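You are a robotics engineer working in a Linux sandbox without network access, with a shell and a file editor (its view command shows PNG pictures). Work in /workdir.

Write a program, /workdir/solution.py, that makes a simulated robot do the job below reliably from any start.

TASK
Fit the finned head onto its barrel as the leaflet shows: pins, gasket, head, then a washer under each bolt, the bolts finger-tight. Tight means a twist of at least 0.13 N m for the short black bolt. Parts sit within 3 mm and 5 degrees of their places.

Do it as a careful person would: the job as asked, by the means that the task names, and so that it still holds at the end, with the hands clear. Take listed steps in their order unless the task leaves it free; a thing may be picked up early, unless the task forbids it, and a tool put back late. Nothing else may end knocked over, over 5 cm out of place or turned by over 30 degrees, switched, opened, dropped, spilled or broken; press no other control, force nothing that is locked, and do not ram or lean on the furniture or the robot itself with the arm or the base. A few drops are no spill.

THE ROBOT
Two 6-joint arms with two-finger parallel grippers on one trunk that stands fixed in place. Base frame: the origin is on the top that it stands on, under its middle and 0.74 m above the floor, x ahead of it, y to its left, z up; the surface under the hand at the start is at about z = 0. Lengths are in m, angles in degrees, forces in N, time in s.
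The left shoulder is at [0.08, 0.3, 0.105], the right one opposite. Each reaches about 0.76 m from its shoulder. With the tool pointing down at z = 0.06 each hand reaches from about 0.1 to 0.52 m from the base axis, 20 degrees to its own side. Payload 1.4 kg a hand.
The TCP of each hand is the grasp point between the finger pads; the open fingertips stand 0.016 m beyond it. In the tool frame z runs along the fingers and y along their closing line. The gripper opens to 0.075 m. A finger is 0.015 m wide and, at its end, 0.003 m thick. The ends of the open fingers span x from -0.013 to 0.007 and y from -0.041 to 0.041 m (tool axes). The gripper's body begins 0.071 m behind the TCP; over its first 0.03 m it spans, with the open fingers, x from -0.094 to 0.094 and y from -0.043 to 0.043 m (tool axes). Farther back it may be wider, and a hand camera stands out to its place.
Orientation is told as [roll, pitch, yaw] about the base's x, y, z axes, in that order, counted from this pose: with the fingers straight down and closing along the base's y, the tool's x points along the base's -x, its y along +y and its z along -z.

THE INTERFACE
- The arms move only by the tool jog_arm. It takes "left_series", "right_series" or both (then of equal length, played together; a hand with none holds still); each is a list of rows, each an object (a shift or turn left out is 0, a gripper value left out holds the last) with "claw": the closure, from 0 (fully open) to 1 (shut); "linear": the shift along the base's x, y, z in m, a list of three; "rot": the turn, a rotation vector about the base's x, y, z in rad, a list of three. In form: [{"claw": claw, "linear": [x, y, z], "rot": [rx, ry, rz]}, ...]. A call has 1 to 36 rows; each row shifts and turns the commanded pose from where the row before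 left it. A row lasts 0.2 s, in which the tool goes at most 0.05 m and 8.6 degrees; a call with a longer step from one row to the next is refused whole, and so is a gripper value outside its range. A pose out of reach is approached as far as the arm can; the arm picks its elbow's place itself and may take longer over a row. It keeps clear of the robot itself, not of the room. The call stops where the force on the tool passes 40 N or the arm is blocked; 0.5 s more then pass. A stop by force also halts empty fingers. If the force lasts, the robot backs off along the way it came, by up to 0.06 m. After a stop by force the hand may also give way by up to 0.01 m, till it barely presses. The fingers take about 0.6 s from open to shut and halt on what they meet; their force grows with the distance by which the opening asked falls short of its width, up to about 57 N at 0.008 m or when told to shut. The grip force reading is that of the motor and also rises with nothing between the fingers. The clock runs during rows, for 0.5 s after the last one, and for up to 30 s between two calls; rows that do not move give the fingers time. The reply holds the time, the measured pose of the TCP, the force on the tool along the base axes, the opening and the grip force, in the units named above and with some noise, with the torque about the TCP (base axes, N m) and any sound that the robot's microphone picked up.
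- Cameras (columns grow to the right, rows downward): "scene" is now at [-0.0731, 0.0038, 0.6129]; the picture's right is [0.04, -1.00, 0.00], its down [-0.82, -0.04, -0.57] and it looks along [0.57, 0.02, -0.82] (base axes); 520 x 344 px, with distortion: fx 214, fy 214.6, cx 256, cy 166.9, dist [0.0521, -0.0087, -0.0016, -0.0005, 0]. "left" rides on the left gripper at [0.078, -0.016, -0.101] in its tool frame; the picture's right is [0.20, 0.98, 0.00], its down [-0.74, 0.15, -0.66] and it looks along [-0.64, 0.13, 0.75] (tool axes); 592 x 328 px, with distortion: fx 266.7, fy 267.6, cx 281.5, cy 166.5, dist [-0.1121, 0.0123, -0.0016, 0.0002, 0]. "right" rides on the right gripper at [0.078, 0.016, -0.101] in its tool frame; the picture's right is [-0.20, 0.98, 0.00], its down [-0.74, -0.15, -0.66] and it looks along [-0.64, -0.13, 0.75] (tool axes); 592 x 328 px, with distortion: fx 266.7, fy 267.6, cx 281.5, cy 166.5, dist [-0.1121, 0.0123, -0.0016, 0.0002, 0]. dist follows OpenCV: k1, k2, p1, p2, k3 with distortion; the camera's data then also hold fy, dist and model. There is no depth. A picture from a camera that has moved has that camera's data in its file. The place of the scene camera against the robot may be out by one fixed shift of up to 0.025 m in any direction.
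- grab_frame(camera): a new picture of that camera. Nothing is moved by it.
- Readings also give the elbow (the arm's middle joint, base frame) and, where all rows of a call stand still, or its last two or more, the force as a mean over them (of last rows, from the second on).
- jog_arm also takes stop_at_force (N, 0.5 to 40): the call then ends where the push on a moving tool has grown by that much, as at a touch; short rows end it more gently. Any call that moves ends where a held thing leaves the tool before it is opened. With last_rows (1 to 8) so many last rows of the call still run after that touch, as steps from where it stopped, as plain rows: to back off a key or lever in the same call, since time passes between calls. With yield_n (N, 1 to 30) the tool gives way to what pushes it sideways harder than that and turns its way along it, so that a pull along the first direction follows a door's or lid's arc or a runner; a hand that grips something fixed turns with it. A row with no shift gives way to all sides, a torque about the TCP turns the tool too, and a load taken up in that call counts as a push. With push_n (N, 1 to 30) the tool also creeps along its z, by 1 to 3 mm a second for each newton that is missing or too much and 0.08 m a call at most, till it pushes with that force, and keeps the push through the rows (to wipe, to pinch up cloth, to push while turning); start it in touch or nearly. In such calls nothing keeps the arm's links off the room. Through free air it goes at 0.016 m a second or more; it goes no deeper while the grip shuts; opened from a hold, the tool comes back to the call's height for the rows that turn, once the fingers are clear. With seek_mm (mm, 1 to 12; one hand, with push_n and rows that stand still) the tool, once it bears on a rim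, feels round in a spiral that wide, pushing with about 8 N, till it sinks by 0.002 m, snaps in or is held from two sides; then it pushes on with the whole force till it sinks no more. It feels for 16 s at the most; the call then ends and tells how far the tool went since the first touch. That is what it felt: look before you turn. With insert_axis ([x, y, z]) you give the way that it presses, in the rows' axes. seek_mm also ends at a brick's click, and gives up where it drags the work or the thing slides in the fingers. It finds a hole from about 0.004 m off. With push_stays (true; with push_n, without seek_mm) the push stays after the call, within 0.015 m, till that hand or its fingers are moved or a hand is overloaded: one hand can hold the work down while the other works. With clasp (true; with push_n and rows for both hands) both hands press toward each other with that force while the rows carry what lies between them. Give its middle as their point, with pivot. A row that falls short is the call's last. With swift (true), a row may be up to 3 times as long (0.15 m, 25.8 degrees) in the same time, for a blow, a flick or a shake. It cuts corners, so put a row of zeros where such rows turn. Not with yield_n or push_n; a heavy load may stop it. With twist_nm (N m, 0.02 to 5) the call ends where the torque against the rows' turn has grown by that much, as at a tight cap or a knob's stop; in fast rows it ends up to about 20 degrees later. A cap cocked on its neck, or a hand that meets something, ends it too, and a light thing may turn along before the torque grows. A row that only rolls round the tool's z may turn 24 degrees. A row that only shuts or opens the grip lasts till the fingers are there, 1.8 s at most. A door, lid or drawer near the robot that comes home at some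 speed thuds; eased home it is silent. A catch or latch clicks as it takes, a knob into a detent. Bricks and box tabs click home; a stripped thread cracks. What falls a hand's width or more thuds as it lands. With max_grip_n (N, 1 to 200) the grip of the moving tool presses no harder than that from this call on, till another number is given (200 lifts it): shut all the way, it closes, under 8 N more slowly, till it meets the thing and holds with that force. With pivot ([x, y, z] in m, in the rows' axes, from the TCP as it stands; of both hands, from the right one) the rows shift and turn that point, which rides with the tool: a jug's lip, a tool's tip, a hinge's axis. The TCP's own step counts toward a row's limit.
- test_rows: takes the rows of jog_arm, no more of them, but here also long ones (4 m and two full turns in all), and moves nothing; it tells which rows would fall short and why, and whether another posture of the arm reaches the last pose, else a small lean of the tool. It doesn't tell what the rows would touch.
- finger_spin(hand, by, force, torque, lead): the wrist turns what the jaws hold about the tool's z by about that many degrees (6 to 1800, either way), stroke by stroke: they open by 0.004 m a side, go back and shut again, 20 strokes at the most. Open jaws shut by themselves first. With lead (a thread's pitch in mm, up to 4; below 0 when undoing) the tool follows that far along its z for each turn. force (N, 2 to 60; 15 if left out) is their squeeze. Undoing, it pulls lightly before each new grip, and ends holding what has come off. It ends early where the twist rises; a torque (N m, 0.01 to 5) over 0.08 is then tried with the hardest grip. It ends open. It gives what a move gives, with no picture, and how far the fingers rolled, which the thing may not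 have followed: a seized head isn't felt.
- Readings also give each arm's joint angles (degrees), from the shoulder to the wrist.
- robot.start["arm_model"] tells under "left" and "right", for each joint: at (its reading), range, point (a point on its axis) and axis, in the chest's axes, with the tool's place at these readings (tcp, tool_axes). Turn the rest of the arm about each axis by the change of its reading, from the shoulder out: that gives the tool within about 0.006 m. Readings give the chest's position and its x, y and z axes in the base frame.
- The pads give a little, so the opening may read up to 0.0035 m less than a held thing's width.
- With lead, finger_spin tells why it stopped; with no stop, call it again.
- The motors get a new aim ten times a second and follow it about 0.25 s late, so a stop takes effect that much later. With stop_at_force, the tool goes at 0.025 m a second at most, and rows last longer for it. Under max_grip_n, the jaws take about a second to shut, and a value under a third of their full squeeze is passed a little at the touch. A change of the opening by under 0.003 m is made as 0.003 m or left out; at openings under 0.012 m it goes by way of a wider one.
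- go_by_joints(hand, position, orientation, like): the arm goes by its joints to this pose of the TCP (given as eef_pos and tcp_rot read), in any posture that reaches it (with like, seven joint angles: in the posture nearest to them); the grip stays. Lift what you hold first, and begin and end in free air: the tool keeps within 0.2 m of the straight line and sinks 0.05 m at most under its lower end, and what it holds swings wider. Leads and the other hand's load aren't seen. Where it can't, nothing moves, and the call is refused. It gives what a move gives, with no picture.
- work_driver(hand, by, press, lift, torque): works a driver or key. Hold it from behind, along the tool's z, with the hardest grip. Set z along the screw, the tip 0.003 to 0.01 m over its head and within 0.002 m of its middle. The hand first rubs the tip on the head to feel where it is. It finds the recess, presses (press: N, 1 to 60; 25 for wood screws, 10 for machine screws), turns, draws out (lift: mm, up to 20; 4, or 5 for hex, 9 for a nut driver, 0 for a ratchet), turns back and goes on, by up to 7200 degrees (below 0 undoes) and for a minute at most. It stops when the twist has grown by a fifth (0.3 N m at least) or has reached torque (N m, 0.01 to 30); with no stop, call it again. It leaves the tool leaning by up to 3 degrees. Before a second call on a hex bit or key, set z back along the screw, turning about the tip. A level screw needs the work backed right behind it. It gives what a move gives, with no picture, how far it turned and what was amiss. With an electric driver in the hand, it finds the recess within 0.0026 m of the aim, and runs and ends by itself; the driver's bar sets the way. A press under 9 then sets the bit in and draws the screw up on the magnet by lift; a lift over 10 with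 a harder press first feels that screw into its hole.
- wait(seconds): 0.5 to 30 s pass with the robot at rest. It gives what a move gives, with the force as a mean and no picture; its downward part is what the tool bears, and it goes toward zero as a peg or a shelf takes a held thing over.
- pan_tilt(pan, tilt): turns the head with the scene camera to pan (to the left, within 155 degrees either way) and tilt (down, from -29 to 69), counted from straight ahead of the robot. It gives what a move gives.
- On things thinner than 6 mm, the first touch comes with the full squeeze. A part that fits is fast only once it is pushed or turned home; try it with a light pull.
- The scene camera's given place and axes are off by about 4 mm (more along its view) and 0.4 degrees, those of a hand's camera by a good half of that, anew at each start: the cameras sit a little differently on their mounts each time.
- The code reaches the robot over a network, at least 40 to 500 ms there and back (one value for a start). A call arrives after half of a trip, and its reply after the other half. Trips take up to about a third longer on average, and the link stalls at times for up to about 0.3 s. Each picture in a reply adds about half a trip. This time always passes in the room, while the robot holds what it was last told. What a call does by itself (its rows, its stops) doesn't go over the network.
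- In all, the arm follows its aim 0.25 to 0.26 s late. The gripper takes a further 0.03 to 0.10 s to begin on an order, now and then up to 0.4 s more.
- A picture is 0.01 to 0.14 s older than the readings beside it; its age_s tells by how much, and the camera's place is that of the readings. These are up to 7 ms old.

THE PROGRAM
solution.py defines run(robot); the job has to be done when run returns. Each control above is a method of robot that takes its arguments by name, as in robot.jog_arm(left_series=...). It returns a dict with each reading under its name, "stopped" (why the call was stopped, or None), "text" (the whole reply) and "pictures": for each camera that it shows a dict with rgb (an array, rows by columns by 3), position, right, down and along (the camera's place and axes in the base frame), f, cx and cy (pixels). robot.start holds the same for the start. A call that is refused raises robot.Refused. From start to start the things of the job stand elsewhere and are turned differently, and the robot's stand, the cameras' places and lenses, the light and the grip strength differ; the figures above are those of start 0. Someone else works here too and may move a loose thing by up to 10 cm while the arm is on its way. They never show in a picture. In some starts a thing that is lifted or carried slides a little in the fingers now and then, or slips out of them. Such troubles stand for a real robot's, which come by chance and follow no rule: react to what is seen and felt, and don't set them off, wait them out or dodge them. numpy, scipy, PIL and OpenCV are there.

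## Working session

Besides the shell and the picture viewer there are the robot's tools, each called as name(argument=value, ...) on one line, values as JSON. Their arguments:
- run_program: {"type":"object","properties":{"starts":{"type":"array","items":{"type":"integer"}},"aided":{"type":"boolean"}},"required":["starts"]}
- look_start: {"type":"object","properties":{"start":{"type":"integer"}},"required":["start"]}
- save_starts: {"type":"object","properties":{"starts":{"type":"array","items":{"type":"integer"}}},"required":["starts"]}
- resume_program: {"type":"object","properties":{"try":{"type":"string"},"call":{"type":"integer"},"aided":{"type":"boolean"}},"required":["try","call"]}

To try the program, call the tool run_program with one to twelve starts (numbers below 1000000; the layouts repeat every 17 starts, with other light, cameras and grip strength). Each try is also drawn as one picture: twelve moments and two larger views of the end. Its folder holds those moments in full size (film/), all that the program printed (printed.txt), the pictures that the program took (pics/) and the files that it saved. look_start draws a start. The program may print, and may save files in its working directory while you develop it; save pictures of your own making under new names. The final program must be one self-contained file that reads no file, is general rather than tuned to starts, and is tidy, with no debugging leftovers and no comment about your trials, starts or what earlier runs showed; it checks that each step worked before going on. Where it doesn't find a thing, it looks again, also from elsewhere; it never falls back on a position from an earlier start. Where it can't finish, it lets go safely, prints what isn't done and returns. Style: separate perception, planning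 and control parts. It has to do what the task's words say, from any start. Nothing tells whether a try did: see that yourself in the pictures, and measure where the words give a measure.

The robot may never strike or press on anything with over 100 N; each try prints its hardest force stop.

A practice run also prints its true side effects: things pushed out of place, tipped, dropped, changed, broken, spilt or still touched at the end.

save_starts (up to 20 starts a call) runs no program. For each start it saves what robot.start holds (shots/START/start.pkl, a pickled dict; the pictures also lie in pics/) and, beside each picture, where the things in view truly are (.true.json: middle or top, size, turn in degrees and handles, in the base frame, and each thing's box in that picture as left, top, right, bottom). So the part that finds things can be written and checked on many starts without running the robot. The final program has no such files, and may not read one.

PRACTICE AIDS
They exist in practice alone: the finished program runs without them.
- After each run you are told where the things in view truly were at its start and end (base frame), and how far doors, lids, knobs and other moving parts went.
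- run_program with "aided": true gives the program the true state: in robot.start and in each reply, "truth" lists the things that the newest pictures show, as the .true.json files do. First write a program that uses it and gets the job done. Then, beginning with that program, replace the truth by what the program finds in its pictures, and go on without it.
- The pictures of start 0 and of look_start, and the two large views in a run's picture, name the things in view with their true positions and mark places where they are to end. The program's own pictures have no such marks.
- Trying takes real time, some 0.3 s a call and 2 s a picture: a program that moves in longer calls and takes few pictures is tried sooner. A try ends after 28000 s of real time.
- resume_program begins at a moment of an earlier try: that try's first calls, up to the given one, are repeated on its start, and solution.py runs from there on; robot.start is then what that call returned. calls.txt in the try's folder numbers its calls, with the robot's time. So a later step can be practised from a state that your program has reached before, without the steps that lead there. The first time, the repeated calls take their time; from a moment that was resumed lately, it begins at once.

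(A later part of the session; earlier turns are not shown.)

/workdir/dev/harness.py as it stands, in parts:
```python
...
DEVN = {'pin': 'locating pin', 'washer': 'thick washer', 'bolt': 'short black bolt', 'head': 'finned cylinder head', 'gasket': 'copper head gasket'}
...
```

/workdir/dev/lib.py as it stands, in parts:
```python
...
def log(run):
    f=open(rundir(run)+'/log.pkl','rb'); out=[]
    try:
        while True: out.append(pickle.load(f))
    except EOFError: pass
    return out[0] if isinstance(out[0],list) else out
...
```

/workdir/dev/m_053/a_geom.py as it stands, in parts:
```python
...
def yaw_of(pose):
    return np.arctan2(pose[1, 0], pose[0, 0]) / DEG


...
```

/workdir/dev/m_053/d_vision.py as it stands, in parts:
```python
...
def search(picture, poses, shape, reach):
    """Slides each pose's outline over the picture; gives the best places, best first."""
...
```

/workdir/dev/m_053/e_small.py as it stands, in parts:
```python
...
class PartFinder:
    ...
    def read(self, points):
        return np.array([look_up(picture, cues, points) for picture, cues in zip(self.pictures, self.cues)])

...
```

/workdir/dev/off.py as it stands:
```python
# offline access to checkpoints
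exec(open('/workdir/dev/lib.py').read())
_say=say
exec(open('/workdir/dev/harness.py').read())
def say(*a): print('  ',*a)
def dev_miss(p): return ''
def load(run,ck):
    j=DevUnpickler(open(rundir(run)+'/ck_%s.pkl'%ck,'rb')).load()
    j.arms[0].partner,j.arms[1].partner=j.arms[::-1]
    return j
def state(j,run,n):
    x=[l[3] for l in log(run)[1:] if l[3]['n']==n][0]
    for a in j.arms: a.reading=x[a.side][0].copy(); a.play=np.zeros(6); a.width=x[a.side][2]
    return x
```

```bash
cd /workdir/runs; sed -n 85,142p 054_start165/out.txt | cut -c1-190; echo ======; sed -n 126,150p 054_start168/out.txt | cut -c1-190
```

```text
trying again, because the arm INJECTED: the held thing left the tool
   at [('persist', 2841), ('fit_part', 2760), ('fit_in', 2631), ('go', 2028), ('travel', 1876), ('run_through', 1862)]
[196 386s c37]    view merit 2.79 sight [ 0.08 -0.14 -0.14]
[198 393s c38]    view merit 4.72 sight [ 0.1   0.09 -0.14]
[198 393s c38]    inspect head score 0.17 shown 0.97 [-0.34 -0.07  0.31 -0.99  0.3   0.34] {vs true [ 29.8 122.4  55.3] tilt 41}
[205 415s c39]    register 3 166 score 0.65 [-0.76  0.38  0.53  0.11 -0.32  0.12]
[220 456s c63]    aslant 0.28 0.65 paint 0.70 tilt 64.3 [340.23 -50.01  72.88] {vs true [ 1.1  6.9 20. ] tilt 41}
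[226 484s c74]    aslant 0.29 0.51 paint 0.81 tilt 66.1 [339.44 -44.06  79.81] {vs true [-0.9 12.6 26.1] tilt 41}
[232 511s c88]    aslant 0.37 0.16 paint 0.96 tilt 31.5 [ 140.34 -361.02   62.75] {vs true [-192.7 -293.3   21.6] tilt 41}
[238 538s c100]    aslant 0.77 0.61 paint 0.98 tilt 40.4 [338.71 -64.49  43.93] {vs true [ 1.5 -0.7  0.2] tilt 41}
[240 554s c101] PLAN head right cost 1.2  at [338.45 -81.15  66.22] tilt 56 -> 25
[242 558s c101]    look head score 0.71 shown 0.69 [ 1.15  0.09 -0.36 -0.    0.7   0.5 ]
[244 561s c101]    register 3 275 score 0.55 [  2.57  -1.97 -16.66  -1.23   0.09  -0.15]
[244 561s c101]    look head score 0.70 shown 0.92 [-11.54  -2.34   9.83  -0.13   1.25   0.33]
[245 564s c102] PLAN head right cost 5.3 detour at [336.21 -80.18  79.57] tilt 40 -> 41
[247 568s c102]    look head score 0.68 shown 0.57 [ 10.44   1.2  -11.08  -0.01  -0.96  -0.88]
trying again, because no grip reaches the head
   at [('persist', 2841), ('fit_part', 2759), ('fetch', 2496), ('plan', 2378)]
[268 628s c131]    aslant 0.34 0.43 paint 0.97 tilt 23.9 [ 140.36 -180.88   44.13] {vs true [-208.5  -99.7    4.6] tilt 41}
[274 663s c146]    aslant 0.76 0.75 paint 0.99 tilt 41.0 [338.72 -63.39  45.28] {vs true [ 0.3 -0.5  1.3] tilt 41}
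trying again, because no grip reaches the head
   at [('persist', 2841), ('fit_part', 2759), ('fetch', 2496), ('plan', 2378)]
[282 696s c148]    register 3 123 score 0.64 [-0.43  1.17 -0.25 -0.02  0.05 -0.17]
[282 696s c157]    aslant 0.32 0.73 paint 0.97 tilt 48.7 [325.45 -57.08  60.51] {vs true [-9.2  3.9 13.8] tilt 41}
[303 761s c184]    aslant 0.85 0.76 paint 0.98 tilt 40.7 [338.53 -64.22  44.96] {vs true [ 0.4 -0.6  1. ] tilt 41}
[305 776s c184] barrel score 0.70 shown 1.00 [-0.65 -1.4   0.35  0.13  0.35  0.04]
trying again, because no grip reaches the head
   at [('persist', 2841), ('fit_part', 2759), ('fetch', 2496), ('plan', 2378)]
[311 791s c201]    aslant 0.76 0.78 paint 0.99 tilt 40.5 [339.52 -64.24  44.21] {vs true [ 1.4 -0.3  0.4] tilt 41}
[313 810s c202] PLAN head right cost 1.2  at [338.04 -81.8   65.69] tilt 56 -> 25
[315 815s c202]    register 3 144 score 0.54 [ 0.37  1.3  -0.49 -0.06 -0.06  0.04]
[315 815s c202]    look head score 0.70 shown 0.71 [-0.73 -0.69  0.2  -0.2   0.62  0.1 ]
[317 818s c202]    register 3 271 score 0.55 [  2.41  -2.09 -15.78  -1.04   0.45  -0.21]
[317 818s c202]    look head score 0.73 shown 0.93 [-10.85  -2.1    9.07  -0.02   0.95   0.6 ]
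trying again, because no grip reaches the head
   at [('persist', 2841), ('fit_part', 2759), ('fetch', 2496), ('plan', 2378)]
[324 835s c206]    aslant 0.43 0.62 paint 0.85 tilt 28.1 [338.36 -65.6   33.99] {vs true [ 0.8  3.5 -6.5] tilt 41}
[324 835s c213]    aslant 0.82 0.62 paint 0.98 tilt 40.8 [338.34 -64.41  44.74] {vs true [ 0.7 -0.4  0.7] tilt 41}
trying again, because no grip reaches the head
   at [('persist', 2841), ('fit_part', 2759), ('fetch', 2496), ('plan', 2378)]
[332 862s c226]    aslant 0.75 0.76 paint 0.99 tilt 41.4 [339.04 -64.27  44.52] {vs true [ 1.2 -0.7  0.3] tilt 41}
trying again, because no grip reaches the head
   at [('persist', 2841), ('fit_part', 2759), ('fetch', 2496), ('plan', 2378)]
[355 929s c251]    aslant 0.76 0.81 paint 0.98 tilt 40.9 [338.45 -64.28  44.77] {vs true [ 0.9 -0.4  0.7] tilt 41}
trying again, because no grip reaches the head
   at [('persist', 2841), ('fit_part', 2759), ('fetch', 2496), ('plan', 2378)]
[363 957s c257]    aslant 0.29 0.73 paint 0.59 tilt 17.3 [342.25 -60.27  11.92] {vs true [  9.8  14.7 -26.5] tilt 41}
[363 957s c268]    aslant 0.88 0.71 paint 0.99 tilt 40.8 [338.29 -64.02  44.4 ] {vs true [1.3 0.1 0.4] tilt 41}
trying again, because no grip reaches the head
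   at [('persist', 2841), ('fit_part', 2759), ('fetch', 2496), ('plan', 2378)]
[371 991s c270]    register 3 293 score 0.65 [ 0.45  0.7   0.39  0.01  0.08 -0.22]
[398 1084s c323]    aslant 0.29 0.75 paint 0.55 tilt 63.9 [344.03 -55.33  71.  ] {vs true [ 4.4  2.2 18.1] tilt 41}
[404 1111s c326]    aslant 0.27 0.72 paint 0.83 tilt 11.3 [347.66 -88.91  19.05] {vs true [ 11.1 -11.9 -18.7] tilt 41}
[404 1111s c334]    aslant 0.38 0.70 paint 0.72 tilt 41.8 [335.01 -63.35  52.25] {vs true [-5.1  0.8  8. ] tilt 41}
trying again, because the head isn't found
   at [('persist', 2841), ('fit_part', 2756), ('search_for_plate', 2193)]
[404 1111s c334] GAVE UP it went wrong again and again
[405 1126s c334] end; real 1496 s
======
[273 666s c121] INJECT drop gasket share 0.70
   [stop] 274 jog_arm INJECTED: the held thing left the tool
trying again, because the arm INJECTED: the held thing left the tool
   at [('persist', 2841), ('fit_part', 2760), ('fit_in', 2631), ('go', 2028), ('travel', 1876), ('run_through', 1862)]
[282 686s c122]    view merit 2.69 sight [ 0.14  0.01 -0.12]
[284 691s c122]    view merit 4.53 sight [ 0.11  0.17 -0.17]
[284 691s c122]    inspect gasket score 0.69 shown 0.97 [-0.27  0.2  -1.07 -0.22  0.09 -0.04] {vs true [-14.9 -95.8  42. ] tilt 54}
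[284 691s c122]    copper 0.00
[305 733s c124]    register 4 200 score 0.62 [-0.71  0.18  0.29  0.09 -0.06  0.12]
[305 733s c126]    aslant 0.25 0.51 paint 0.53 tilt 10.2 [315.59 -29.19  32.73] {vs true [ -21.  -101.7  -17.3] tilt 54}
[305 733s c131]    aslant 0.70 0.87 paint 1.00 tilt 53.7 [344.7   63.74  49.58] {vs true [21.2  3.   1.7] tilt 54}
trying again, because no grip reaches the gasket
   at [('persist', 2841), ('fit_part', 2759), ('fetch', 2496), ('plan', 2378)]
[313 758s c135]    aslant 0.23 0.77 paint 0.69 tilt 2.3 [349.44  51.15  22.36] {vs true [ 25.7  -8.3 -26.6] tilt 54}
[313 758s c140]    aslant 0.64 0.70 paint 1.00 tilt 53.3 [345.17  62.97  49.67] {vs true [21.5  2.6  1.8] tilt 54}
[315 769s c141] gasket score 0.65 shown 0.96 [-0.25  0.4   0.44 -0.44  0.02  0.11]
trying again, because no grip reaches the gasket
   at [('persist', 2841), ('fit_part', 2759), ('fetch', 2496), ('plan', 2378)]
[321 784s c144]    aslant 0.29 0.37 paint 0.62 tilt 13.1 [378.5  -28.24  24.87] {vs true [ 48.9 -98.6 -22.2] tilt 54}
[321 784s c148]    aslant 0.70 0.71 paint 1.00 tilt 53.3 [344.55  62.41  49.34] {vs true [22.4  2.6  1.5] tilt 54}
trying again, because no grip reaches the gasket
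   at [('persist', 2841), ('fit_part', 2759), ('fetch', 2496), ('plan', 2378)]
[329 810s c151]    aslant 0.24 0.74 paint 0.67 tilt 16.5 [343.34  43.88  10.25] {vs true [ 20.5 -16.6 -42. ] tilt 54}
[329 810s c155]    aslant 0.67 0.76 paint 1.00 tilt 53.0 [344.84  62.15  49.4 ] {vs true [22.7  2.4  1.5] tilt 54}
[331 820s c156] gasket score 0.67 shown 0.86 [-0.25  0.59  1.2  -0.08  0.27 -0.07]
```

```bash
cd /workdir/runs; python3 - <<'E'
import glob,re,numpy as np
R=[]
for f in sorted(glob.glob('04[5-9]_*/out.txt')+glob.glob('05*/out.txt')):
    for l in open(f):
        m=re.search(r'register (\d+) (\d+) score ([\d.]+) \[(.*)\]',l)
        if m:
            v=np.array(m[4].split(),float); R.append((f[:-8],l.split()[0],int(m[1]),int(m[2]),float(m[3]),np.linalg.norm(v[:3]),v))
print(len(R))
for r in R:
    if r[5]>4.5 and r[4]>0.55: print(r[0],r[1],r[2],r[3],r[4],'%.1f'%r[5],r[6])
E
```

```text
946
045_start45 [52 5 1389 0.88 5.7 [ 4.19 -0.69 -3.87  0.06 -0.45  0.58]
045_start45 [132 4 1103 0.88 6.9 [ 5.09 -0.89 -4.55 -0.06 -0.42  0.52]
045_start45 [154 4 1103 0.85 6.4 [ 4.67 -1.   -4.23  0.05 -0.42  0.61]
045_start49 [52 5 1388 0.86 8.3 [ 5.67 -0.   -6.01 -0.15 -0.04  0.04]
045_start57 [52 5 1331 0.89 4.8 [ 4.35 -0.32 -2.07 -0.55 -0.06  0.29]
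045_start58 [412 1 205 0.61 5.0 [ 2.15 -4.34 -1.14 -0.23  0.14  0.16]
046_start56 [52 5 1408 0.9 6.1 [ 5.36 -0.63 -2.93 -0.36 -0.19 -0.49]
046_start56 [161 1 252 0.75 5.0 [-4.09  1.85  2.29 -0.48 -0.02 -0.79]
046_start74 [126 4 1028 0.88 4.7 [ 3.53 -0.58 -3.02  0.11 -0.07  0.33]
047_start85 [52 5 1385 0.85 7.8 [ 4.91  1.92 -5.72  0.36 -0.51  0.37]
047_start85 [187 3 788 0.81 7.2 [ 4.59  1.44 -5.41  0.43 -0.47  0.47]
047_start85 [474 1 215 0.73 4.9 [-0.39 -4.61 -1.71  0.15 -0.02 -0.37]
047_start86 [53 5 1445 0.86 5.0 [ 3.24 -0.73 -3.77  0.02 -0.29  0.18]
047_start90 [52 5 1407 0.88 5.5 [ 4.68  0.52 -2.76  0.43 -0.24 -0.36]
047_start90 [177 3 789 0.87 5.6 [ 4.7   0.49 -3.02  0.5  -0.25 -0.29]
047_start91 [52 5 1332 0.86 6.7 [ 5.35 -0.28 -4.    0.04 -0.25 -0.41]
047_start91 [182 3 729 0.8 5.8 [ 4.7  -0.32 -3.32  0.07 -0.19 -0.42]
047_start92 [59 5 56 0.58 6.5 [ 1.08 -6.2  -1.48 -0.04 -0.08  0.14]
047_start92 [366 1 214 0.74 4.8 [ 3.53 -3.09 -1.18  0.17  0.04  0.19]
047_start95 [52 5 1381 0.86 4.5 [ 2.36  0.16 -3.87 -0.04 -0.06  0.16]
047_start95 [113 4 1097 0.88 4.9 [ 2.96  0.06 -3.92 -0.2  -0.05 -0.02]
047_start95 [146 4 1096 0.87 4.9 [ 3.16  0.05 -3.71 -0.15 -0.04  0.  ]
047_start99 [53 5 1399 0.87 9.4 [ 8.25 -0.   -4.59  0.05 -0.26  0.36]
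048_start102 [52 5 1387 0.85 9.9 [ 6.67  1.03 -7.21 -0.09 -0.38 -0.03]
048_start103 [53 5 1440 0.87 5.3 [ 3.58 -0.91 -3.81 -0.11 -0.04  0.35]
048_start106 [53 5 1346 0.87 7.5 [ 6.19  0.84 -4.11  0.32 -0.16 -0.49]
048_start106 [163 3 198 0.78 5.0 [ 1.54  3.2  -3.5   0.01  0.05 -0.19]
048_start107 [170 1 224 0.79 5.1 [ 1.95  1.28 -4.57  0.2   0.3   0.15]
048_start112 [211 1 184 0.63 5.6 [-2.4  -4.41  2.37 -0.69 -0.55 -0.63]
049_start102 [52 5 1387 0.85 10.0 [ 6.9   1.38 -7.12 -0.1  -0.42 -0.02]
049_start105 [52 5 1400 0.85 5.1 [ 3.55  0.69 -3.56 -0.09 -0.53 -0.12]
049_start106 [53 5 1346 0.88 8.2 [ 6.9   1.09 -4.2   0.29 -0.21 -0.43]
049_start112 [52 5 1382 0.87 5.7 [ 4.63  0.45 -3.23  0.08 -0.16  0.24]
050_start105 [53 5 1400 0.86 5.0 [ 3.54  0.76 -3.49 -0.16 -0.54 -0.09]
050_start114 [52 5 1381 0.83 5.4 [ 3.63 -0.02 -3.97  0.03 -0.04  0.11]
050_start115 [53 5 1356 0.84 5.5 [ 2.98  0.31 -4.63 -0.41 -0.37  0.35]
050_start116 [539 3 68 0.85 5.4 [-5.23  0.5  -1.06  0.    0.1   0.14]
050_start117 [52 5 1360 0.86 6.0 [ 4.04 -0.99 -4.34  0.06  0.2  -0.02]
050_start119 [442 1 205 0.76 6.2 [ 0.55 -3.3  -5.2   0.71 -0.27 -0.05]
050_start120 [53 5 1443 0.87 5.9 [ 4.72 -0.39 -3.53  0.1  -0.18  0.07]
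050_start121 [53 5 1402 0.86 4.8 [ 4.01  0.3  -2.64 -0.03 -0.17 -0.78]
051_start128 [340 1 208 0.74 5.5 [ 2.78  1.31 -4.57 -0.27  0.19 -0.22]
051_start131 [53 5 1381 0.87 4.8 [ 3.21 -0.82 -3.47 -0.36  0.01 -0.07]
051_start132 [52 5 1384 0.88 6.8 [ 3.3  -0.4  -5.95 -0.09 -0.64  0.43]
051_start132 [166 1 232 0.72 4.5 [-3.48  2.58  1.37 -0.63  0.08 -0.39]
051_start132 [886 3 50 0.65 6.4 [ 5.74  2.51 -1.26  0.26  0.    0.41]
051_start134 [53 5 1387 0.88 6.8 [ 5.59 -0.14 -3.93  0.25 -0.18  0.06]
051_start135 [288 1 180 0.74 5.1 [ 4.53  1.59 -1.75  0.6   0.55 -0.48]
052_start141 [52 5 1407 0.86 5.1 [ 3.87  0.22 -3.37 -0.06 -0.   -0.24]
052_start143 [426 1 197 0.71 4.5 [ 0.51 -3.76 -2.42  0.15  0.35 -0.23]
052_start146 [52 5 1381 0.88 5.1 [ 3.84 -0.41 -3.38  0.17 -0.27  0.04]
052_start147 [53 5 1389 0.87 4.6 [ 2.66 -0.59 -3.67 -0.21 -0.26 -0.08]
052_start147 [490 3 105 0.83 6.3 [-1.29 -3.52  5.1  -0.55 -0.43 -0.11]
054_start155 [52 5 1403 0.83 7.9 [ 4.77  1.46 -6.17 -0.04  0.05 -0.51]
054_start161 [53 5 1411 0.84 5.3 [ 4.02  0.29 -3.47 -0.27 -0.17 -0.13]
054_start162 [307 1 171 0.75 7.9 [-0.25 -6.89  3.93  0.26 -0.1  -0.2 ]
054_start163 [53 5 1380 0.89 5.0 [ 3.81 -0.72 -3.21  0.02 -0.21  0.42]
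054_start165 [52 5 1381 0.83 6.1 [ 3.34 -0.85 -5.07  0.56 -0.06 -0.16]
054_start166 [459 1 208 0.75 5.3 [ 1.78 -1.74 -4.63  0.04 -0.06 -0.1 ]
054_start166 [523 1 192 0.74 5.1 [ 1.65 -2.08 -4.37  0.14  0.25  0.22]
054_start167 [53 5 1387 0.85 5.5 [ 3.17 -1.35 -4.32 -0.   -0.34  0.25]
054_start168 [52 5 1361 0.88 7.8 [ 5.84 -0.28 -5.17 -0.23  0.01 -0.29]
054_start171 [52 5 1436 0.87 6.0 [ 3.63 -1.06 -4.62 -0.06 -0.32  0.25]
```

```bash
cd /workdir/dev; cat m/f_plan.py
```

```text
# ---------------------------------------------------------------- planning: room to move

def skin(corners, spacing):
    """Points all over the surface of a convex body."""
    points = []
    for a, b, c in corners[ConvexHull(corners).simplices]:
        n = int(np.ceil(max(norm(a - b), norm(b - c), norm(c - a)) / spacing))
        points += [a + (b - a) * i / n + (c - a) * j / n for i in range(n + 1) for j in range(n + 1 - i)]
    points = np.array(points)
    _, first = np.unique(np.rint(points / (0.8 * spacing)), axis=0, return_index=True)
    return np.vstack([corners, points[first]])


FINGER_SKIN = np.vstack([skin(FINGER_HULLS[0], 0.004), skin(FINGER_HULLS[1], 0.009)])
BODY_SKIN = np.vstack([skin(box_corners((-0.094, 0.008), (-0.043, 0.043), (-0.071, -0.101)), 0.018),
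                       skin(box_corners((-0.078, -0.01), (-0.034, 0.034), (-0.101, -0.2)), 0.025),
                       skin(box_corners((0, 0.075), (-0.025, 0.025), (-0.115, -0.135)), 0.025)])
WRIST_SKIN = place(turn(1, 90), np.vstack([ring(z, 0.03, 14) for z in (0.04, 0.055, 0.07, 0.085)] + [ring(0.085, 0.015, 6)]))
CAMERA_SKIN = skin(box_corners((-0.022, 0.022), (-0.022, 0.022), (-0.025, 0.002)), 0.012)
PARKED = np.array([-25, -5, 75, 80, 90, 0.0])
RANDOM = np.random.default_rng(0)
ARMS_APART = 0.038     # the robot itself stops arms that come too near each other


def arm_blocks(kin, q, width, margin=0.0):
    """An arm from its foot to its hand, as obstacles."""
    frames = kin.true_links(q)
    joints, hand = [f[:3, 3] for f in frames], frames[-1]
    blocks = [Block.rod(kin.base, kin.base + 0.1 * Z, 0.06), Block.rod(joints[1], joints[2], 0.045),
              Block.rod(joints[2], joints[3], 0.055), Block.rod(joints[3], joints[4], 0.045),
              Block.on(hand, 0.008, 0, -0.2, -0.075, 0.105, 0.055),
              Block.on(hand, -0.035, 0, -0.075, -0.035, 0.043, max(width / 2 + 0.026, 0.055)),
              Block.on(hand, -0.02, 0, -0.035, -0.012, 0.027, width / 2 + 0.017),
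              Block.on(hand, -0.01, 0, -0.012, 0.003, 0.017, width / 2 + 0.007),
              Block.on(hand, -0.003, 0, 0.003, 0.015, 0.01, width / 2 + 0.004),
              Block.rod(joints[4], place(frames[4], 0.06 * X), 0.03)]
    for block in blocks:
        block.margin = margin
    return blocks


class Room:
    """Tells how much room an arm has among obstacles, and finds it ways between them."""
    AMPLE = 0.07

    def __init__(self, kin, blocks, width, load=None):
        self.kin, self.blocks, self.load = kin, list(blocks), load
        self.fingers = np.vstack(both_fingers(FINGER_SKIN, width))
        self.body = np.vstack([BODY_SKIN, place(kin.nominal_mount, CAMERA_SKIN)])
        self.inverses, self.halves = np.array([b.inverse for b in self.blocks]), np.array([b.half for b in self.blocks])
        self.margins = np.array([b.margin for b in self.blocks])

    def gaps(self, points, ample=AMPLE):
        """The least distance of these points from each obstacle."""
        middle = points.mean(0)
        beyond = np.abs(self.inverses[:, :3] @ np.r_[middle, 1]) - self.halves
        near = norm(np.maximum(beyond, 0), axis=1) < norm(points - middle, axis=1).max() + ample + self.margins
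        return np.array([min(b.distance(points).min() - b.margin, ample) if n else ample for b, n in zip(self.blocks, near)])

    def all_gaps(self, q, ample=AMPLE):
        """The room of fingers, hand, limbs and load at each obstacle, and of the hand at its own arm."""
        frames = self.kin.true_links(q)
        joints = np.array([f[:3, 3] for f in frames])
        limbs = np.vstack([np.linspace(joints[2], joints[3], 7), joints[4:5]])
        fingers = place(frames[-1], self.fingers)
        body = np.vstack([place(frames[-1], self.body), place(frames[4], WRIST_SKIN)])
        own = [Block.rod(self.kin.base, self.kin.base + 0.1 * Z, 0.06), Block.rod(joints[1], joints[2], 0.045)]
        outreach = place(inv(frames[1]), joints[4])[0] - 0.02     # the wrist keeps off the first joint's axis
        gaps = [self.gaps(fingers, ample), self.gaps(body, ample), self.gaps(limbs, ample + 0.05) - 0.05,
                [min(b.distance(np.vstack([body, fingers[::20]])).min() + 0.01, ample) for b in own], [min(outreach, ample)]]
        if self.load is not None:
            gaps.append(self.gaps(place(frames[-1], self.load), ample))
        return np.concatenate(gaps)

    def round_all(self, q, ample=AMPLE):
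        return self.all_gaps(q, ample).min()

    def strain(self, pose, lift):
        """How tight and awkward it is for the hand to come down to a pose; infinite where it can't."""
        fingers = np.minimum(*[self.gaps(place(shift(0, 0, up) @ pose, self.fingers), 0.005) for up in (0, 0.008)])
        if fingers.min() < -0.0012:
            return np.inf
        q, above = self.kin.solve(pose, 4, 1), self.kin.solve(shift(0, 0, lift) @ pose, 3, 1)
        if q is None or above is None:
            return np.inf
        rest = self.all_gaps(q, 0.02)[len(self.blocks):]
        if rest.min() < 0.004:
            return np.inf
        limits = np.clip(1 - np.minimum(q - LOWER, UPPER - q) / 15, 0, 1)
        awkward = np.array([max(0, q[0] - 60) / 40, min(0, q[1]) / 40, (q[4] - 90) / 82, q[5] / 200])
        return (2 * ((1 - fingers / 0.005) ** 3).sum() + 2 * ((1 - np.minimum(rest, 0.02) / 0.02) ** 2).sum()
                + limits @ limits + awkward @ awkward)

    def passes(self, way, wanted):
        """Whether a way keeps the wanted room, save where one of its ends is tighter."""
        ends = [(self.kin.true(q)[:3, 3], self.all_gaps(q, wanted + 0.003) - 0.002) for q in (way[0], way[-1])]
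        for a, b in zip(way, way[1:]):
            count = int(np.abs(b - a).max() / 2.0) + 2
            for share in sorted(np.linspace(0, 1, count), key=lambda s: abs(s - 0.5)):
                q = a + (b - a) * share
                point = self.kin.true(q)[:3, 3]
                least = np.min([gaps + 0.2 * norm(point - end) for end, gaps in ends], 0)
                if (self.all_gaps(q, wanted + 0.003) < np.minimum(least, wanted)).any():
                    return False
        return True

    def plain_ways(self, start, goal):
        for up, down in sorted(itertools.product((0, 6, 14, 25, 40), repeat=2), key=sum):
            yield [self.lifted(start, up), self.lifted(goal, down)]
        for lift in (0, 10):
            yield [self.lifted(start, lift), np.r_[start[0], PARKED[1:]], np.r_[goal[0], PARKED[1:]], self.lifted(goal, lift)]

    def roundabout_ways(self, start, goal):
        for _ in range(150):
            blend = RANDOM.dirichlet((1, 1, 1), 6)
            via = np.clip((blend * np.c_[start, goal, PARKED]).sum(1) + RANDOM.normal(0, 8, 6), LOWER + 5, UPPER - 5)
            if self.round_all(via) > 0.02:
                yield [self.lifted(start, RANDOM.choice((0, 8))), via, self.lifted(goal, RANDOM.choice((0, 8)))]

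    def route(self, start, goal, wanted=0.025, thorough=False):
        """Joint waypoints from start to goal, lifting the arm or going round where the direct way is tight."""
        kinds = [(self.plain_ways, wanted), (self.plain_ways, 0.55 * wanted)]
        kinds += [(self.roundabout_ways, 0.55 * wanted), (self.plain_ways, 0.005), (self.roundabout_ways, 0.005)] * thorough
        for ways, room in kinds:
            for middle in ways(start, goal):
                way = [start, *middle, goal]
                if self.passes(way, room):
                    return [b for a, b in zip(way, way[1:]) if np.abs(b - a).max() > 0] or [goal]
        raise NoRoom("no free way for the arm")

    @staticmethod
    def lifted(q, angle):
        return np.clip(q - angle * np.array([0, 0.75, 0.25, 0, 0, 0]), np.minimum(LOWER + 3, q), np.maximum(UPPER - 3, q))


# ---------------------------------------------------------------- planning: where to look from

def azimuth(kin, point):
    return np.arctan2(point[1] - kin.base[1], point[0] - kin.base[0]) / DEG


def viewpoints(kin, targets, distances, tilts, count=250, swing=90):
    """Joints, and the camera's pose at them, for many looks at one of the targets."""
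    for _ in range(count):
        point = targets[RANDOM.integers(len(targets))]
        pose = (turn(2, azimuth(kin, point) + RANDOM.uniform(-swing, swing)) @ turn(0, RANDOM.uniform(-25, 25))
                @ tool_pose((0, 0, 0), 0, RANDOM.uniform(*tilts)))
        sight = place(pose @ kin.mount @ turn(0, RANDOM.uniform(2, 22)), Z * RANDOM.uniform(*distances))
        q = kin.solve(shift(*(point - sight)) @ pose, 4, 1)
        if q is not None:
            yield q, kin.true(q) @ kin.mount


class Coverage:
    """Counts from how many directions the spots of an area have been seen well."""
    WORTH = np.array([1, 0.8, 0.45, 0.1])

    def __init__(self, spots, weights, blocks):
        self.spots, self.weights, self.blocks = spots, weights, blocks
        self.count, self.rays = np.zeros(len(spots)), []

    def news(self, lens, camera):
        rays = camera[:3, 3] - self.spots
        good = view_of(lens, camera, self.spots, self.blocks) & (unit(rays)[:, 2] > 0.5)
        fresh = np.min([np.ones(len(rays))] + [norm(unit(rays) - old, axis=1) / 0.45 for old in self.rays], 0)
        return good * fresh * np.clip((0.46 - norm(rays, axis=1)) / 0.16, 0, 1), np.where(good[:, None], unit(rays), 9)

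    def gain(self, lens, camera):
        worth = np.interp(self.count, range(len(self.WORTH)), self.WORTH)
        return (self.news(lens, camera)[0] * worth) @ self.weights / self.weights.sum()

    def add(self, picture):
        news, rays = self.news(picture, picture.pose)
        self.count += news
        self.rays.append(rays)
```

```bash
cd /workdir/dev; cat m/g_arm.py; cat m/e_calib.py | sed -n 1,140p
```

```text
# ---------------------------------------------------------------- control: one arm

OPEN_WIDTH = 0.075
# By how many degrees a joint trails its aim: at no load, and for each N m of load.
FRICTION, FRICTION_PER_LOAD = np.array([0.33, 0.34, 0.3, 0.55, 0.53, 0.58]), np.array([0, 0.11, 0.1, 0.28, 0.5, 0])
DROOP = np.array([0, 0.15, 0.2, 0.07, 0, 0])
GIVE = np.array([0.72, 0.7, 0.76, 3.5, 6.0, 4.0])     # degrees for each N m
WEIGHTS = {"pin": 0.15, "gasket": 1.0, "head": 5.5, "washer": 0.1, "bolt": 0.35}
KICK_GAIN, LARGEST_NUDGE, LARGEST_EXTRA_KICK = np.array([0.6, 0.6, 0.63, 0.7, 0.62, 0.45]), 3.5, 1.6


class Arm:
    """Moves one arm, whose soft joints stick and lag, and takes its camera's pictures."""

    def __init__(self, robot, side):
        self.robot, self.side = robot, side
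        self.kin = Kinematics(side)
        self.reading, self.play = None, np.zeros(6)
        self.read(robot.start)
        self.aim, self.aim_known = self.reading.copy(), False
        self.extra_kick, self.kicked = np.zeros((2, 6)), np.zeros((2, 6), bool)
        self.fix, self.lens = np.eye(4), None
        self.part, self.partner, self.is_shut = None, None, False

    def note(self, reply):
        """Takes in a reply for both arms, since one that rests may creep."""
        for arm in (self, self.partner):
            arm.read(reply)
        return reply

    def read(self, reply):
        """Takes this arm's readings; the rounded joint angles are sharpened by the hand's pose."""
        def value(name):
            return np.array(reply[f"{self.side}_{name}"], float)

        q = np.delete(value("joint angles"), 2)
        read = frame(Rotation.from_euler("xyz", value("tcp_rot"), degrees=True).as_matrix(), value("eef_pos"))
        weight = 1 / spread(0.05, 0.04)
        rows = np.vstack([self.kin.slopes(q) * weight[:, None], np.eye(6) / 0.04])
        misses = gap(self.kin.nominal(q), read @ FINGERS_DOWN) * weight
        q = q + np.linalg.lstsq(rows, np.r_[misses, np.zeros(6)], rcond=None)[0]
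        if self.reading is not None:
            self.play = np.clip(self.play - (q - self.reading), -BACKLASH, BACKLASH)
        self.reading, self.width, self.torque = q, float(value("gripper_width")), value("wrist_torque")
        self.force = value("wrist_force")  # DEV

    @property
    def q(self):
        return self.reading + self.play

    @property
    def pose(self):
        """The hand's pose, with what the last picture has shown to be amiss in this posture."""
        return self.fix @ self.kin.true(self.q)

    def solve(self, pose, margin=0.5):
        q = self.kin.solve(inv(self.fix) @ pose, margin)
        if q is None:
            raise Trouble("a pose is out of the arm's reach")
        return q

    def hulls(self):
        return [place(self.pose, hull) for hull in hand_hulls(self.width)]

    def picture(self, data=None):
        picture = Picture(data or self.robot.grab_frame(camera=self.side)["pictures"][self.side])
        picture.pose, picture.kin, picture.q = self.pose @ self.kin.mount, self.kin, self.q
        picture.hidden = picture.cover(self.hulls())
        self.lens = picture
        return picture

    # -- the joints' aim

    def load(self, q):
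        """The torques from the weight of the part in hand, whose pose counts from the hand's."""
        if self.part is None:
            return np.zeros(6)
        frames = self.kin.links(q)
        return WEIGHTS[self.part.name] * self.kin.levers(frames, place(frames[-1] @ self.part.pose, 0.018 * Z))

    def band(self, q):
        """How far each joint's aim must lead it before it moves."""
        return FRICTION + FRICTION_PER_LOAD * np.abs(self.kin.torques(q) + self.load(q))

    def holding(self, q):
        """The aim at which the joints rest at q with nothing to spare on either side."""
        return q - DROOP - GIVE * self.load(q) + (self.extra_kick[0] - self.extra_kick[1]) / 2

    def dragging(self, q, step):
        return self.holding(q) + self.band(q) * np.clip(step / 0.3, -1, 1)

    def lose_aims(self):
        """Notes that a stop has set the aims of both arms to where they stood."""
        for arm in (self, self.partner):
            arm.aim, arm.aim_known = arm.holding(arm.reading), False

    def forget_kicks(self):
        self.extra_kick[:], self.kicked[:] = 0, False

    def regain_aim(self):
        """Sets the aim afresh after a call that has changed it in a way of its own."""
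        if not self.aim_known:
            self.forget_kicks()
            self.aim = np.clip(self.holding(self.reading), LOWER + 1, UPPER - 1)
            pose = self.kin.nominal(self.aim)
            angles = Rotation.from_matrix((pose @ FINGERS_DOWN)[:3, :3]).as_euler("xyz", degrees=True)
            self.note(self.robot.go_by_joints(hand=self.side, position=list(pose[:3, 3]), orientation=list(angles),
                                              like=list(np.insert(self.aim, 2, 0))))
            self.aim_known = True

    def rows_to(self, start, goal, speed):
        """Rows that carry the joints' aim evenly from start to goal."""
        count = 1
        while True:
            poses = [self.kin.nominal(start + (goal - start) * i / count) for i in range(count + 1)]
            steps = np.array([gap(a, b) for a, b in zip(poses, poses[1:])])
            excess = max(norm(steps[:, :3], axis=1).max() / 0.045, norm(steps[:, 3:], axis=1).max() / 0.14) / speed
            if excess <= 1:
                return [{"linear": list(s[:3]), "rot": list(s[3:])} for s in steps]
            count = max(count + 1, int(count * excess))

    def run(self, way, speed=1.0, width=None, **options):
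        """Leads the joints' aim through waypoints; tells why the arm stopped short, if it did."""
        way = [np.clip(q, LOWER + 0.3, UPPER - 0.3) for q in way]
        speeds = np.broadcast_to(speed, len(way))
        rows = [row for a, b, v in zip([self.aim] + way, way, speeds) for row in self.rows_to(a, b, v)]
        if width is not None:
            self.is_shut = width == 0
            rows[0]["claw"] = float(np.clip(1 - width / OPEN_WIDTH, 0, 1))
        self.aim = way[-1]
        for first in range(0, len(rows), 36):
            reply = self.note(self.robot.jog_arm(**{f"{self.side}_series": rows[first:first + 36]}, **options))
            if reply["stopped"] or "short by" in reply["text"]:
                self.lose_aims()
                return (reply["stopped"] or "fell short of its aim").split(";")[0]
        return None

    def run_through(self, way, speed=1.0, width=None, **options):
        reason = self.run(way, speed, width, **options)
        if reason:
            raise Trouble(f"the arm {reason}")

    # -- moves

    def travel(self, way, speed=0.8, width=None):
        """Goes through free air by joint waypoints."""
        self.regain_aim()
        self.extra_kick *= 0.5
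        self.fix, self.kicked[:] = np.eye(4), False
        goal = way[-1]
        step = goal - ([self.reading] + way)[-2]
        slowing = goal - step * min(1, 3 / max(np.abs(step).max(), 1e-6))
        aims = [self.holding(q) for corner in way[:-1] for q in (corner, corner)]
        aims += [self.dragging(slowing, step)] + [self.dragging(goal, step)] * 4 + [self.holding(goal)]
        self.run_through(aims, [speed] * (len(aims) - 5) + [0.2, 1, 1, 1, 1], width)

    def slide(self, goal, speed=0.2, **options):
        """Moves the hand straight to a pose."""
        self.regain_aim()
        start = self.pose
        step = gap(start, goal)
        way = [self.solve(shift(*step[:3] * share) @ turned_about(start, start[:3, 3], step[3:] * share))
               for share in (0.25, 0.5, 0.75, 1)]
        steps = np.diff([self.q] + way, axis=0) * len(way)
        aims = [self.dragging(q, step) for q, step in zip(way, steps)]
        aims = [self.dragging(self.reading, steps[0])] + aims + [aims[-1]] * 2 + [self.holding(way[-1])]
        self.run_through(aims, [1] + [speed] * len(way) + [1] * 3, **options)

    def rise(self, height):
        """Moves the hand straight up or down; at the edge of its reach, by the shoulder alone."""
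        goal = shift(0, 0, height) @ self.pose
        if self.kin.solve(inv(self.fix) @ goal, 1) is None:
            self.lower(-height, 0.2)
        else:
            self.slide(goal)

    def nudge(self, step):
        """Kicks the joints on by small angles, and learns how hard each has to be kicked."""
        start, sign, side = self.reading, np.sign(step), (step < 0).astype(int)
        beyond = np.minimum(np.abs(step) / KICK_GAIN, np.abs(step) + 0.4) + self.extra_kick.mean(0)
        rest = self.holding(start + step)
        kick = self.holding(start) + sign * (1.1 * self.band(start) + beyond)
        rest[0] += sign[0] * 0.8 * FRICTION[0]
        self.run_through([kick, kick, rest, rest])
        short = (step - (self.reading - start)) * sign
        stuck = (short > 0.75 * np.abs(step)) & (step != 0)
        lesson = np.clip(short, -0.8, 0.8) + 0.08 * stuck
        self.extra_kick[side, range(6)] += lesson
        self.extra_kick[1 - side, range(6)] -= 0.5 * lesson * (np.abs(lesson) > 0.35) * ~self.kicked[1 - side, range(6)]
        self.kicked[side, range(6)] |= step != 0

    def settle(self, goal, at=PINCH, slack=0.5, height_slack=1.5, twist_slack=2.0, rounds=10):
        """Brings a point on the hand within so many millimetres of where a pose would have it.

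        Tells whether the hand seems free: a joint that withstands harder kicks than its friction would is held by a touch.
        """
        for _ in range(rounds):
            miss = np.r_[place(goal, at) - place(self.pose, at), gap(self.pose, goal)[3:]] / spread(1, 1)
            if norm(miss[:2]) < slack and abs(miss[2]) < height_slack and abs(miss[5]) < twist_slack:
                break
            slopes = self.kin.slopes(self.q, at) / spread(1, 1)[:, None]
            step = self.cheapest_step(slopes, miss, np.array([slack, slack, height_slack, 1.2, 1.2, twist_slack]))
            if np.abs(step).max() > LARGEST_NUDGE:
                say('   big step', step, miss)  # DEV
                self.slide(goal)
            else:
                self.nudge(step)
            if self.extra_kick.max() > LARGEST_EXTRA_KICK + np.abs(GIVE * self.load(self.q)).max() / 2:
                say('   hindered', self.extra_kick.ravel(), 'F', self.force)  # DEV
                self.forget_kicks()
                return False
        return True

    @staticmethod
    def cheapest_step(slopes, miss, slack):
        """The joint step that best cancels a miss, counting how unsurely each joint obeys."""
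        scatter = np.array([0.13, 0.16, 0.25, 0.14, 0.09, 0.1])
        slopes, miss = slopes / slack[:, None], miss / slack
        best = np.inf, None
        for used in map(np.array, itertools.product((False, True), repeat=6)):
            if used.any():
                step = np.zeros(6)
                step[used] = np.linalg.lstsq(slopes[:, used], miss, rcond=None)[0]
                unsure = scatter * used * np.clip(0.4 + 2 * np.abs(step), 0, 1.2)
                cost = norm(slopes @ step - miss) ** 2 + norm(slopes * unsure) ** 2
                best = min(best, (cost, step), key=lambda b: b[0])
        return best[1]

    def lower(self, depth, speed=0.06):
        """Lowers the hand by its shoulder alone, so that it keeps its course; it gives way softly."""
        self.regain_aim()
        step = np.array([0, -depth / self.kin.slopes(self.q, PINCH)[2, 1], 0, 0, 0, 0])
        aim = self.dragging(self.reading + step, step)
        self.run([self.dragging(self.reading, step), aim, aim, aim], [1, speed, 1, 1])

    def feel_for_hole(self):
        """Presses lightly down and feels round till the part in hand sinks."""
        self.note(self.robot.jog_arm(**{f"{self.side}_series": [{}] * 4}, push_n=4, seek_mm=3, insert_axis=[0, 0, -1]))
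        self.lose_aims()

    def rest(self):
        """Stops pressing on whatever the hand touches."""
        self.regain_aim()
        self.run([self.holding(self.reading)] * 2)

    def grip(self, width, force=200):
        self.run([self.aim] * 4, width=width, max_grip_n=force)
        return self.width

    def sweep(self, way, width, force=200):
        """Opens or shuts the fingers, and then leads the joints briskly along a curved way."""
        self.regain_aim()
        steps = np.gradient(np.array(way), axis=0)
        aims = [self.dragging(q, step) for q, step in zip(way, steps)]
        self.run_through([self.aim] + aims + [aims[-1], self.holding(way[-1])], 2.2, width, max_grip_n=force, swift=True)


# ---------------------------------------------------------------- perception: calibration

CORNERS = box_corners((-0.05, 0.05), (-0.05, 0.05), [0])


class Calibration:
    """Fits the flaws of both arms and the places of large, level things to all sightings at once."""
    FREE = [0, 1, 2, 5]

    def __init__(self, arms):
        self.arms = arms
        self.sightings, self.landmarks, self.mount_fits = [], [], []
        self.covariance = np.diag(np.tile(FLAW_SPREAD, len(arms)) ** 2)

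    def see_fingers(self, kin, picture, width):
        """Finds how the camera sits on the hand from the outline of its fingers."""
        pose, hidden = picture.pose, picture.hidden
        picture.pose, picture.hidden = np.eye(4), np.zeros_like(hidden)
        outline = finger_outline(width)
        fit = track([picture], inv(kin.mount), lambda eye: outline, spread(3, 0.12), (12, 10, 8, 6, 4, 3, 2, 2),
                    inv(kin.nominal_mount))
        picture.pose, picture.hidden = pose, hidden
        if fit.score > 0.6:
            self.mount_fits.append((kin, untwist(inv(fit.pose @ kin.nominal_mount))))
            self.adjust()
        return fit.score > 0.6

    def count(self, kin=None, thing=None):
        return sum(kin in (None, s[0]) and thing in (None, s[2]) for s in self.sightings)

    def add(self, picture, thing, fit):
        """Takes in a sighting. One that doesn't agree with the earlier ones means that the thing has been moved."""
        noise = inv(fit.information + np.eye(6)) * 0.5 + np.diag(spread(0.35, 0.08) ** 2)
        sighting = [picture.kin, picture.q, thing, inv(picture.pose) @ fit.pose, np.linalg.cholesky(inv(noise)).T]
        if thing in self.landmarks:
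            rows, misses = self.equations(*sighting)
            surprise = misses @ np.linalg.solve(rows @ self.covariance @ rows.T + np.eye(6), misses)
            if surprise > 80 and np.abs(place(fit.pose, CORNERS) - place(thing.pose, CORNERS)).max() > 0.006:
                self.forget(thing)
                thing.pose = thing.first_pose = upright(*fit.pose[:2, 3], thing.pose[2, 3], yaw_of(fit.pose))
        self.sightings.append(sighting)
        self.adjust()
        picture.pose = picture.kin.true(picture.q) @ picture.kin.mount

    def forget(self, thing):
        """Leaves the sightings of a thing that has moved to a copy of it."""
        old = copy.copy(thing)
        self.landmarks = [old if t is thing else t for t in self.landmarks]
        for sighting in self.sightings:
            sighting[2] = old if sighting[2] is thing else sighting[2]

    def turn_round(self, thing):
        half = turn(2, 180)
        thing.pose, thing.first_pose = thing.pose @ half, thing.first_pose @ half
        thing.front_evidence *= -1
        for sighting in self.sightings:
            if sighting[2] is thing:
                sighting[3:] = sighting[3] @ half, sighting[4] @ adjoint(half)
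        self.adjust(1)

    def columns(self, kin):
        first = self.arms.index(kin) * len(FLAWS)
        return slice(first, first + len(FLAWS))

    @staticmethod
    def sensitivity(kin, q, pose):
        """The camera's pose, and how each flaw moves what it sees of a thing, in that thing's frame."""
        frames = kin.true_links(q)
        frames[-1] = frames[-1] @ kin.mount
        local = inv(pose)
        adjoints = np.array([adjoint(local @ f) for f in frames])
        return frames[-1], -adjoints[FLAW_LINK, :, FLAW_AXIS].T

    def equations(self, kin, q, thing, seen, whiten):
        flaw_count = len(self.arms) * len(FLAWS)
        rows = np.zeros((6, flaw_count + 4 * len(self.landmarks)))
        camera, rows[:, self.columns(kin)] = self.sensitivity(kin, q, thing.pose)
        rows[self.FREE, flaw_count + 4 * self.landmarks.index(thing) + np.arange(4)] = 1
        return whiten @ rows, whiten @ untwist(inv(camera @ seen) @ thing.pose)

    def adjust(self, rounds=2):
        landmarks = self.landmarks = list(dict.fromkeys(s[2] for s in self.sightings))
        flaw_count = len(self.arms) * len(FLAWS)
        for _ in range(rounds):
            leeway = np.concatenate([FLAW_SPREAD] * len(self.arms) + [m.leeway for m in landmarks])
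            drift = np.concatenate([kin.flaws - FLAW_MEAN for kin in self.arms]
                                   + [untwist(inv(m.first_pose) @ m.pose)[self.FREE] for m in landmarks])
            normal, slope = np.diag(leeway ** -2), drift * leeway ** -2
            for kin in self.arms:
                fits = [v for k, v in self.mount_fits if k is kin]
                if fits:
                    index = np.arange(len(leeway))[self.columns(kin)][FLAW_LINK == 6]
                    firmness = spread(0.25, 0.1) ** -2
                    normal[index, index] += firmness
                    slope[index] += firmness * (kin.flaws[FLAW_LINK == 6] - np.median(fits, 0))
            for sighting in self.sightings:
                rows, misses = self.equations(*sighting)
                weight = 1 / np.sqrt(1 + misses @ misses / 16)
                normal += weight * rows.T @ rows
                slope += weight * rows.T @ misses
            self.covariance = inv(normal)
            step = -self.covariance @ slope
            for kin in self.arms:
                kin.set_flaws(kin.flaws + step[self.columns(kin)])
            for landmark, (x, y, z, yaw) in zip(landmarks, step[flaw_count:].reshape(-1, 4)):
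                landmark.pose = landmark.pose @ upright(x, y, z, yaw / DEG)

    def gain(self, kin, q, landmark):
        """How much a look at a landmark from these joints would teach."""
        rows = self.sensitivity(kin, q, landmark.pose)[1] / spread(0.6, 0.2)[:, None]
        columns = self.columns(kin)
        known = [self.sensitivity(kin, s[1], s[2].pose)[1] for s in self.sightings if s[0] is kin and s[2] is landmark]
        if known:
            rows[self.FREE] -= (np.mean(known, 0) / spread(0.6, 0.2)[:, None])[self.FREE]
        return np.linalg.slogdet(np.eye(6) + rows @ self.covariance[columns, columns] @ rows.T)[1]
```

```bash
cd /workdir/dev; cat > p10.py <<'E'
exec(open('off.py').read())
for run,name,lo,hi in (('054_start168','gasket',272,345),('054_start165','head',183,320)):
    last=None
    for l in log(run)[1:]:
        x=l[3]
        if not lo<=x['n']<=hi: continue
        T=[t for t in x['things'] if t[0]==name]
        s='-' if not T else '%s yaw %.0f n %s'%((T[0][1][:3,3]*1e3).round(0),yaw_of(T[0][1]),T[0][1][:3,2].round(2))
        if s!=last: print(run,x['n'],l[0],s)
        last=s
        tr_=[o for o in l[2].get('truth') or [] if DEVN[name]==o['name']]
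        if tr_: TT=tr_[0]
    print(TT)
E
python3 p10.py
```

```text
054_start168 272 grab_frame -
054_start168 279 jog_arm [330. -31.  92.] yaw -74 n [0. 0. 1.]
054_start168 291 jog_arm -
054_start168 300 jog_arm [330. -31.  92.] yaw -74 n [0. 0. 1.]
054_start168 306 jog_arm [345.  64.  50.] yaw 93 n [-0.17  0.79  0.59]
054_start168 308 jog_arm [331. -32.  92.] yaw -74 n [0. 0. 1.]
054_start168 314 jog_arm [345.  63.  50.] yaw 93 n [-0.18  0.78  0.6 ]
054_start168 316 jog_arm [329. -32.  92.] yaw -75 n [0. 0. 1.]
054_start168 322 jog_arm [345.  62.  49.] yaw 93 n [-0.18  0.78  0.6 ]
054_start168 324 jog_arm [329. -32.  92.] yaw -75 n [0. 0. 1.]
054_start168 330 jog_arm [345.  62.  49.] yaw 93 n [-0.17  0.78  0.6 ]
054_start168 332 jog_arm [329. -33.  92.] yaw -75 n [0. 0. 1.]
054_start168 338 jog_arm [344.  62.  50.] yaw 93 n [-0.17  0.78  0.6 ]
054_start168 340 jog_arm [329. -33.  92.] yaw -75 n [0. 0. 1.]
{'name': 'copper head gasket', 'centre': [0.337, 0.059, 0.048], 'size': [0.112, 0.126, 0.002], 'yaw': -87.0, 'tilt': 54, 'foot_top_z': [-0.002, 0.099]}
054_start165 183 jog_arm [ 312. -141.    8.] yaw -100 n [ 0.   -0.01  1.  ]
054_start165 184 jog_arm -
054_start165 193 jog_arm [366.  40.  92.] yaw -82 n [0. 0. 1.]
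054_start165 199 jog_arm -
054_start165 200 jog_arm [366.  40.  92.] yaw -82 n [0. 0. 1.]
054_start165 206 jog_arm -
054_start165 215 jog_arm [366.  40.  92.] yaw -82 n [0. 0. 1.]
054_start165 239 jog_arm [339. -64.  44.] yaw 87 n [-0.03 -0.65  0.76]
054_start165 241 jog_arm [339. -63.  45.] yaw -93 n [-0.03 -0.65  0.76]
054_start165 243 jog_arm [339. -64.  44.] yaw -92 n [-0.03 -0.66  0.75]
054_start165 245 jog_arm [337. -62.  59.] yaw -92 n [-0.03 -0.67  0.74]
054_start165 248 jog_arm [368.  41.  92.] yaw -83 n [0. 0. 1.]
054_start165 254 jog_arm -
054_start165 263 jog_arm [368.  41.  92.] yaw -83 n [0. 0. 1.]
054_start165 275 jog_arm [339. -63.  45.] yaw 88 n [-0.03 -0.66  0.75]
054_start165 277 jog_arm [367.  40.  92.] yaw -83 n [0. 0. 1.]
054_start165 283 jog_arm -
054_start165 292 jog_arm [367.  40.  92.] yaw -83 n [0. 0. 1.]
054_start165 304 jog_arm [339. -64.  45.] yaw 88 n [-0.03 -0.65  0.76]
054_start165 306 jog_arm [367.  40.  92.] yaw -82 n [0. 0. 1.]
054_start165 312 jog_arm [340. -64.  44.] yaw 87 n [-0.03 -0.65  0.76]
054_start165 314 jog_arm [339. -64.  45.] yaw -93 n [-0.03 -0.65  0.76]
054_start165 316 jog_arm [338. -63.  45.] yaw -93 n [-0.03 -0.66  0.75]
054_start165 318 jog_arm [336. -61.  59.] yaw -92 n [-0.03 -0.67  0.74]
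054_start165 319 jog_arm [367.  40.  92.] yaw -82 n [0. 0. 1.]
{'name': 'finned cylinder head', 'centre': [0.328, -0.086, 0.065], 'size': [0.112, 0.104, 0.055], 'yaw': -93.0, 'tilt': 41, 'foot_top_z': [0.008, 0.123]}
```

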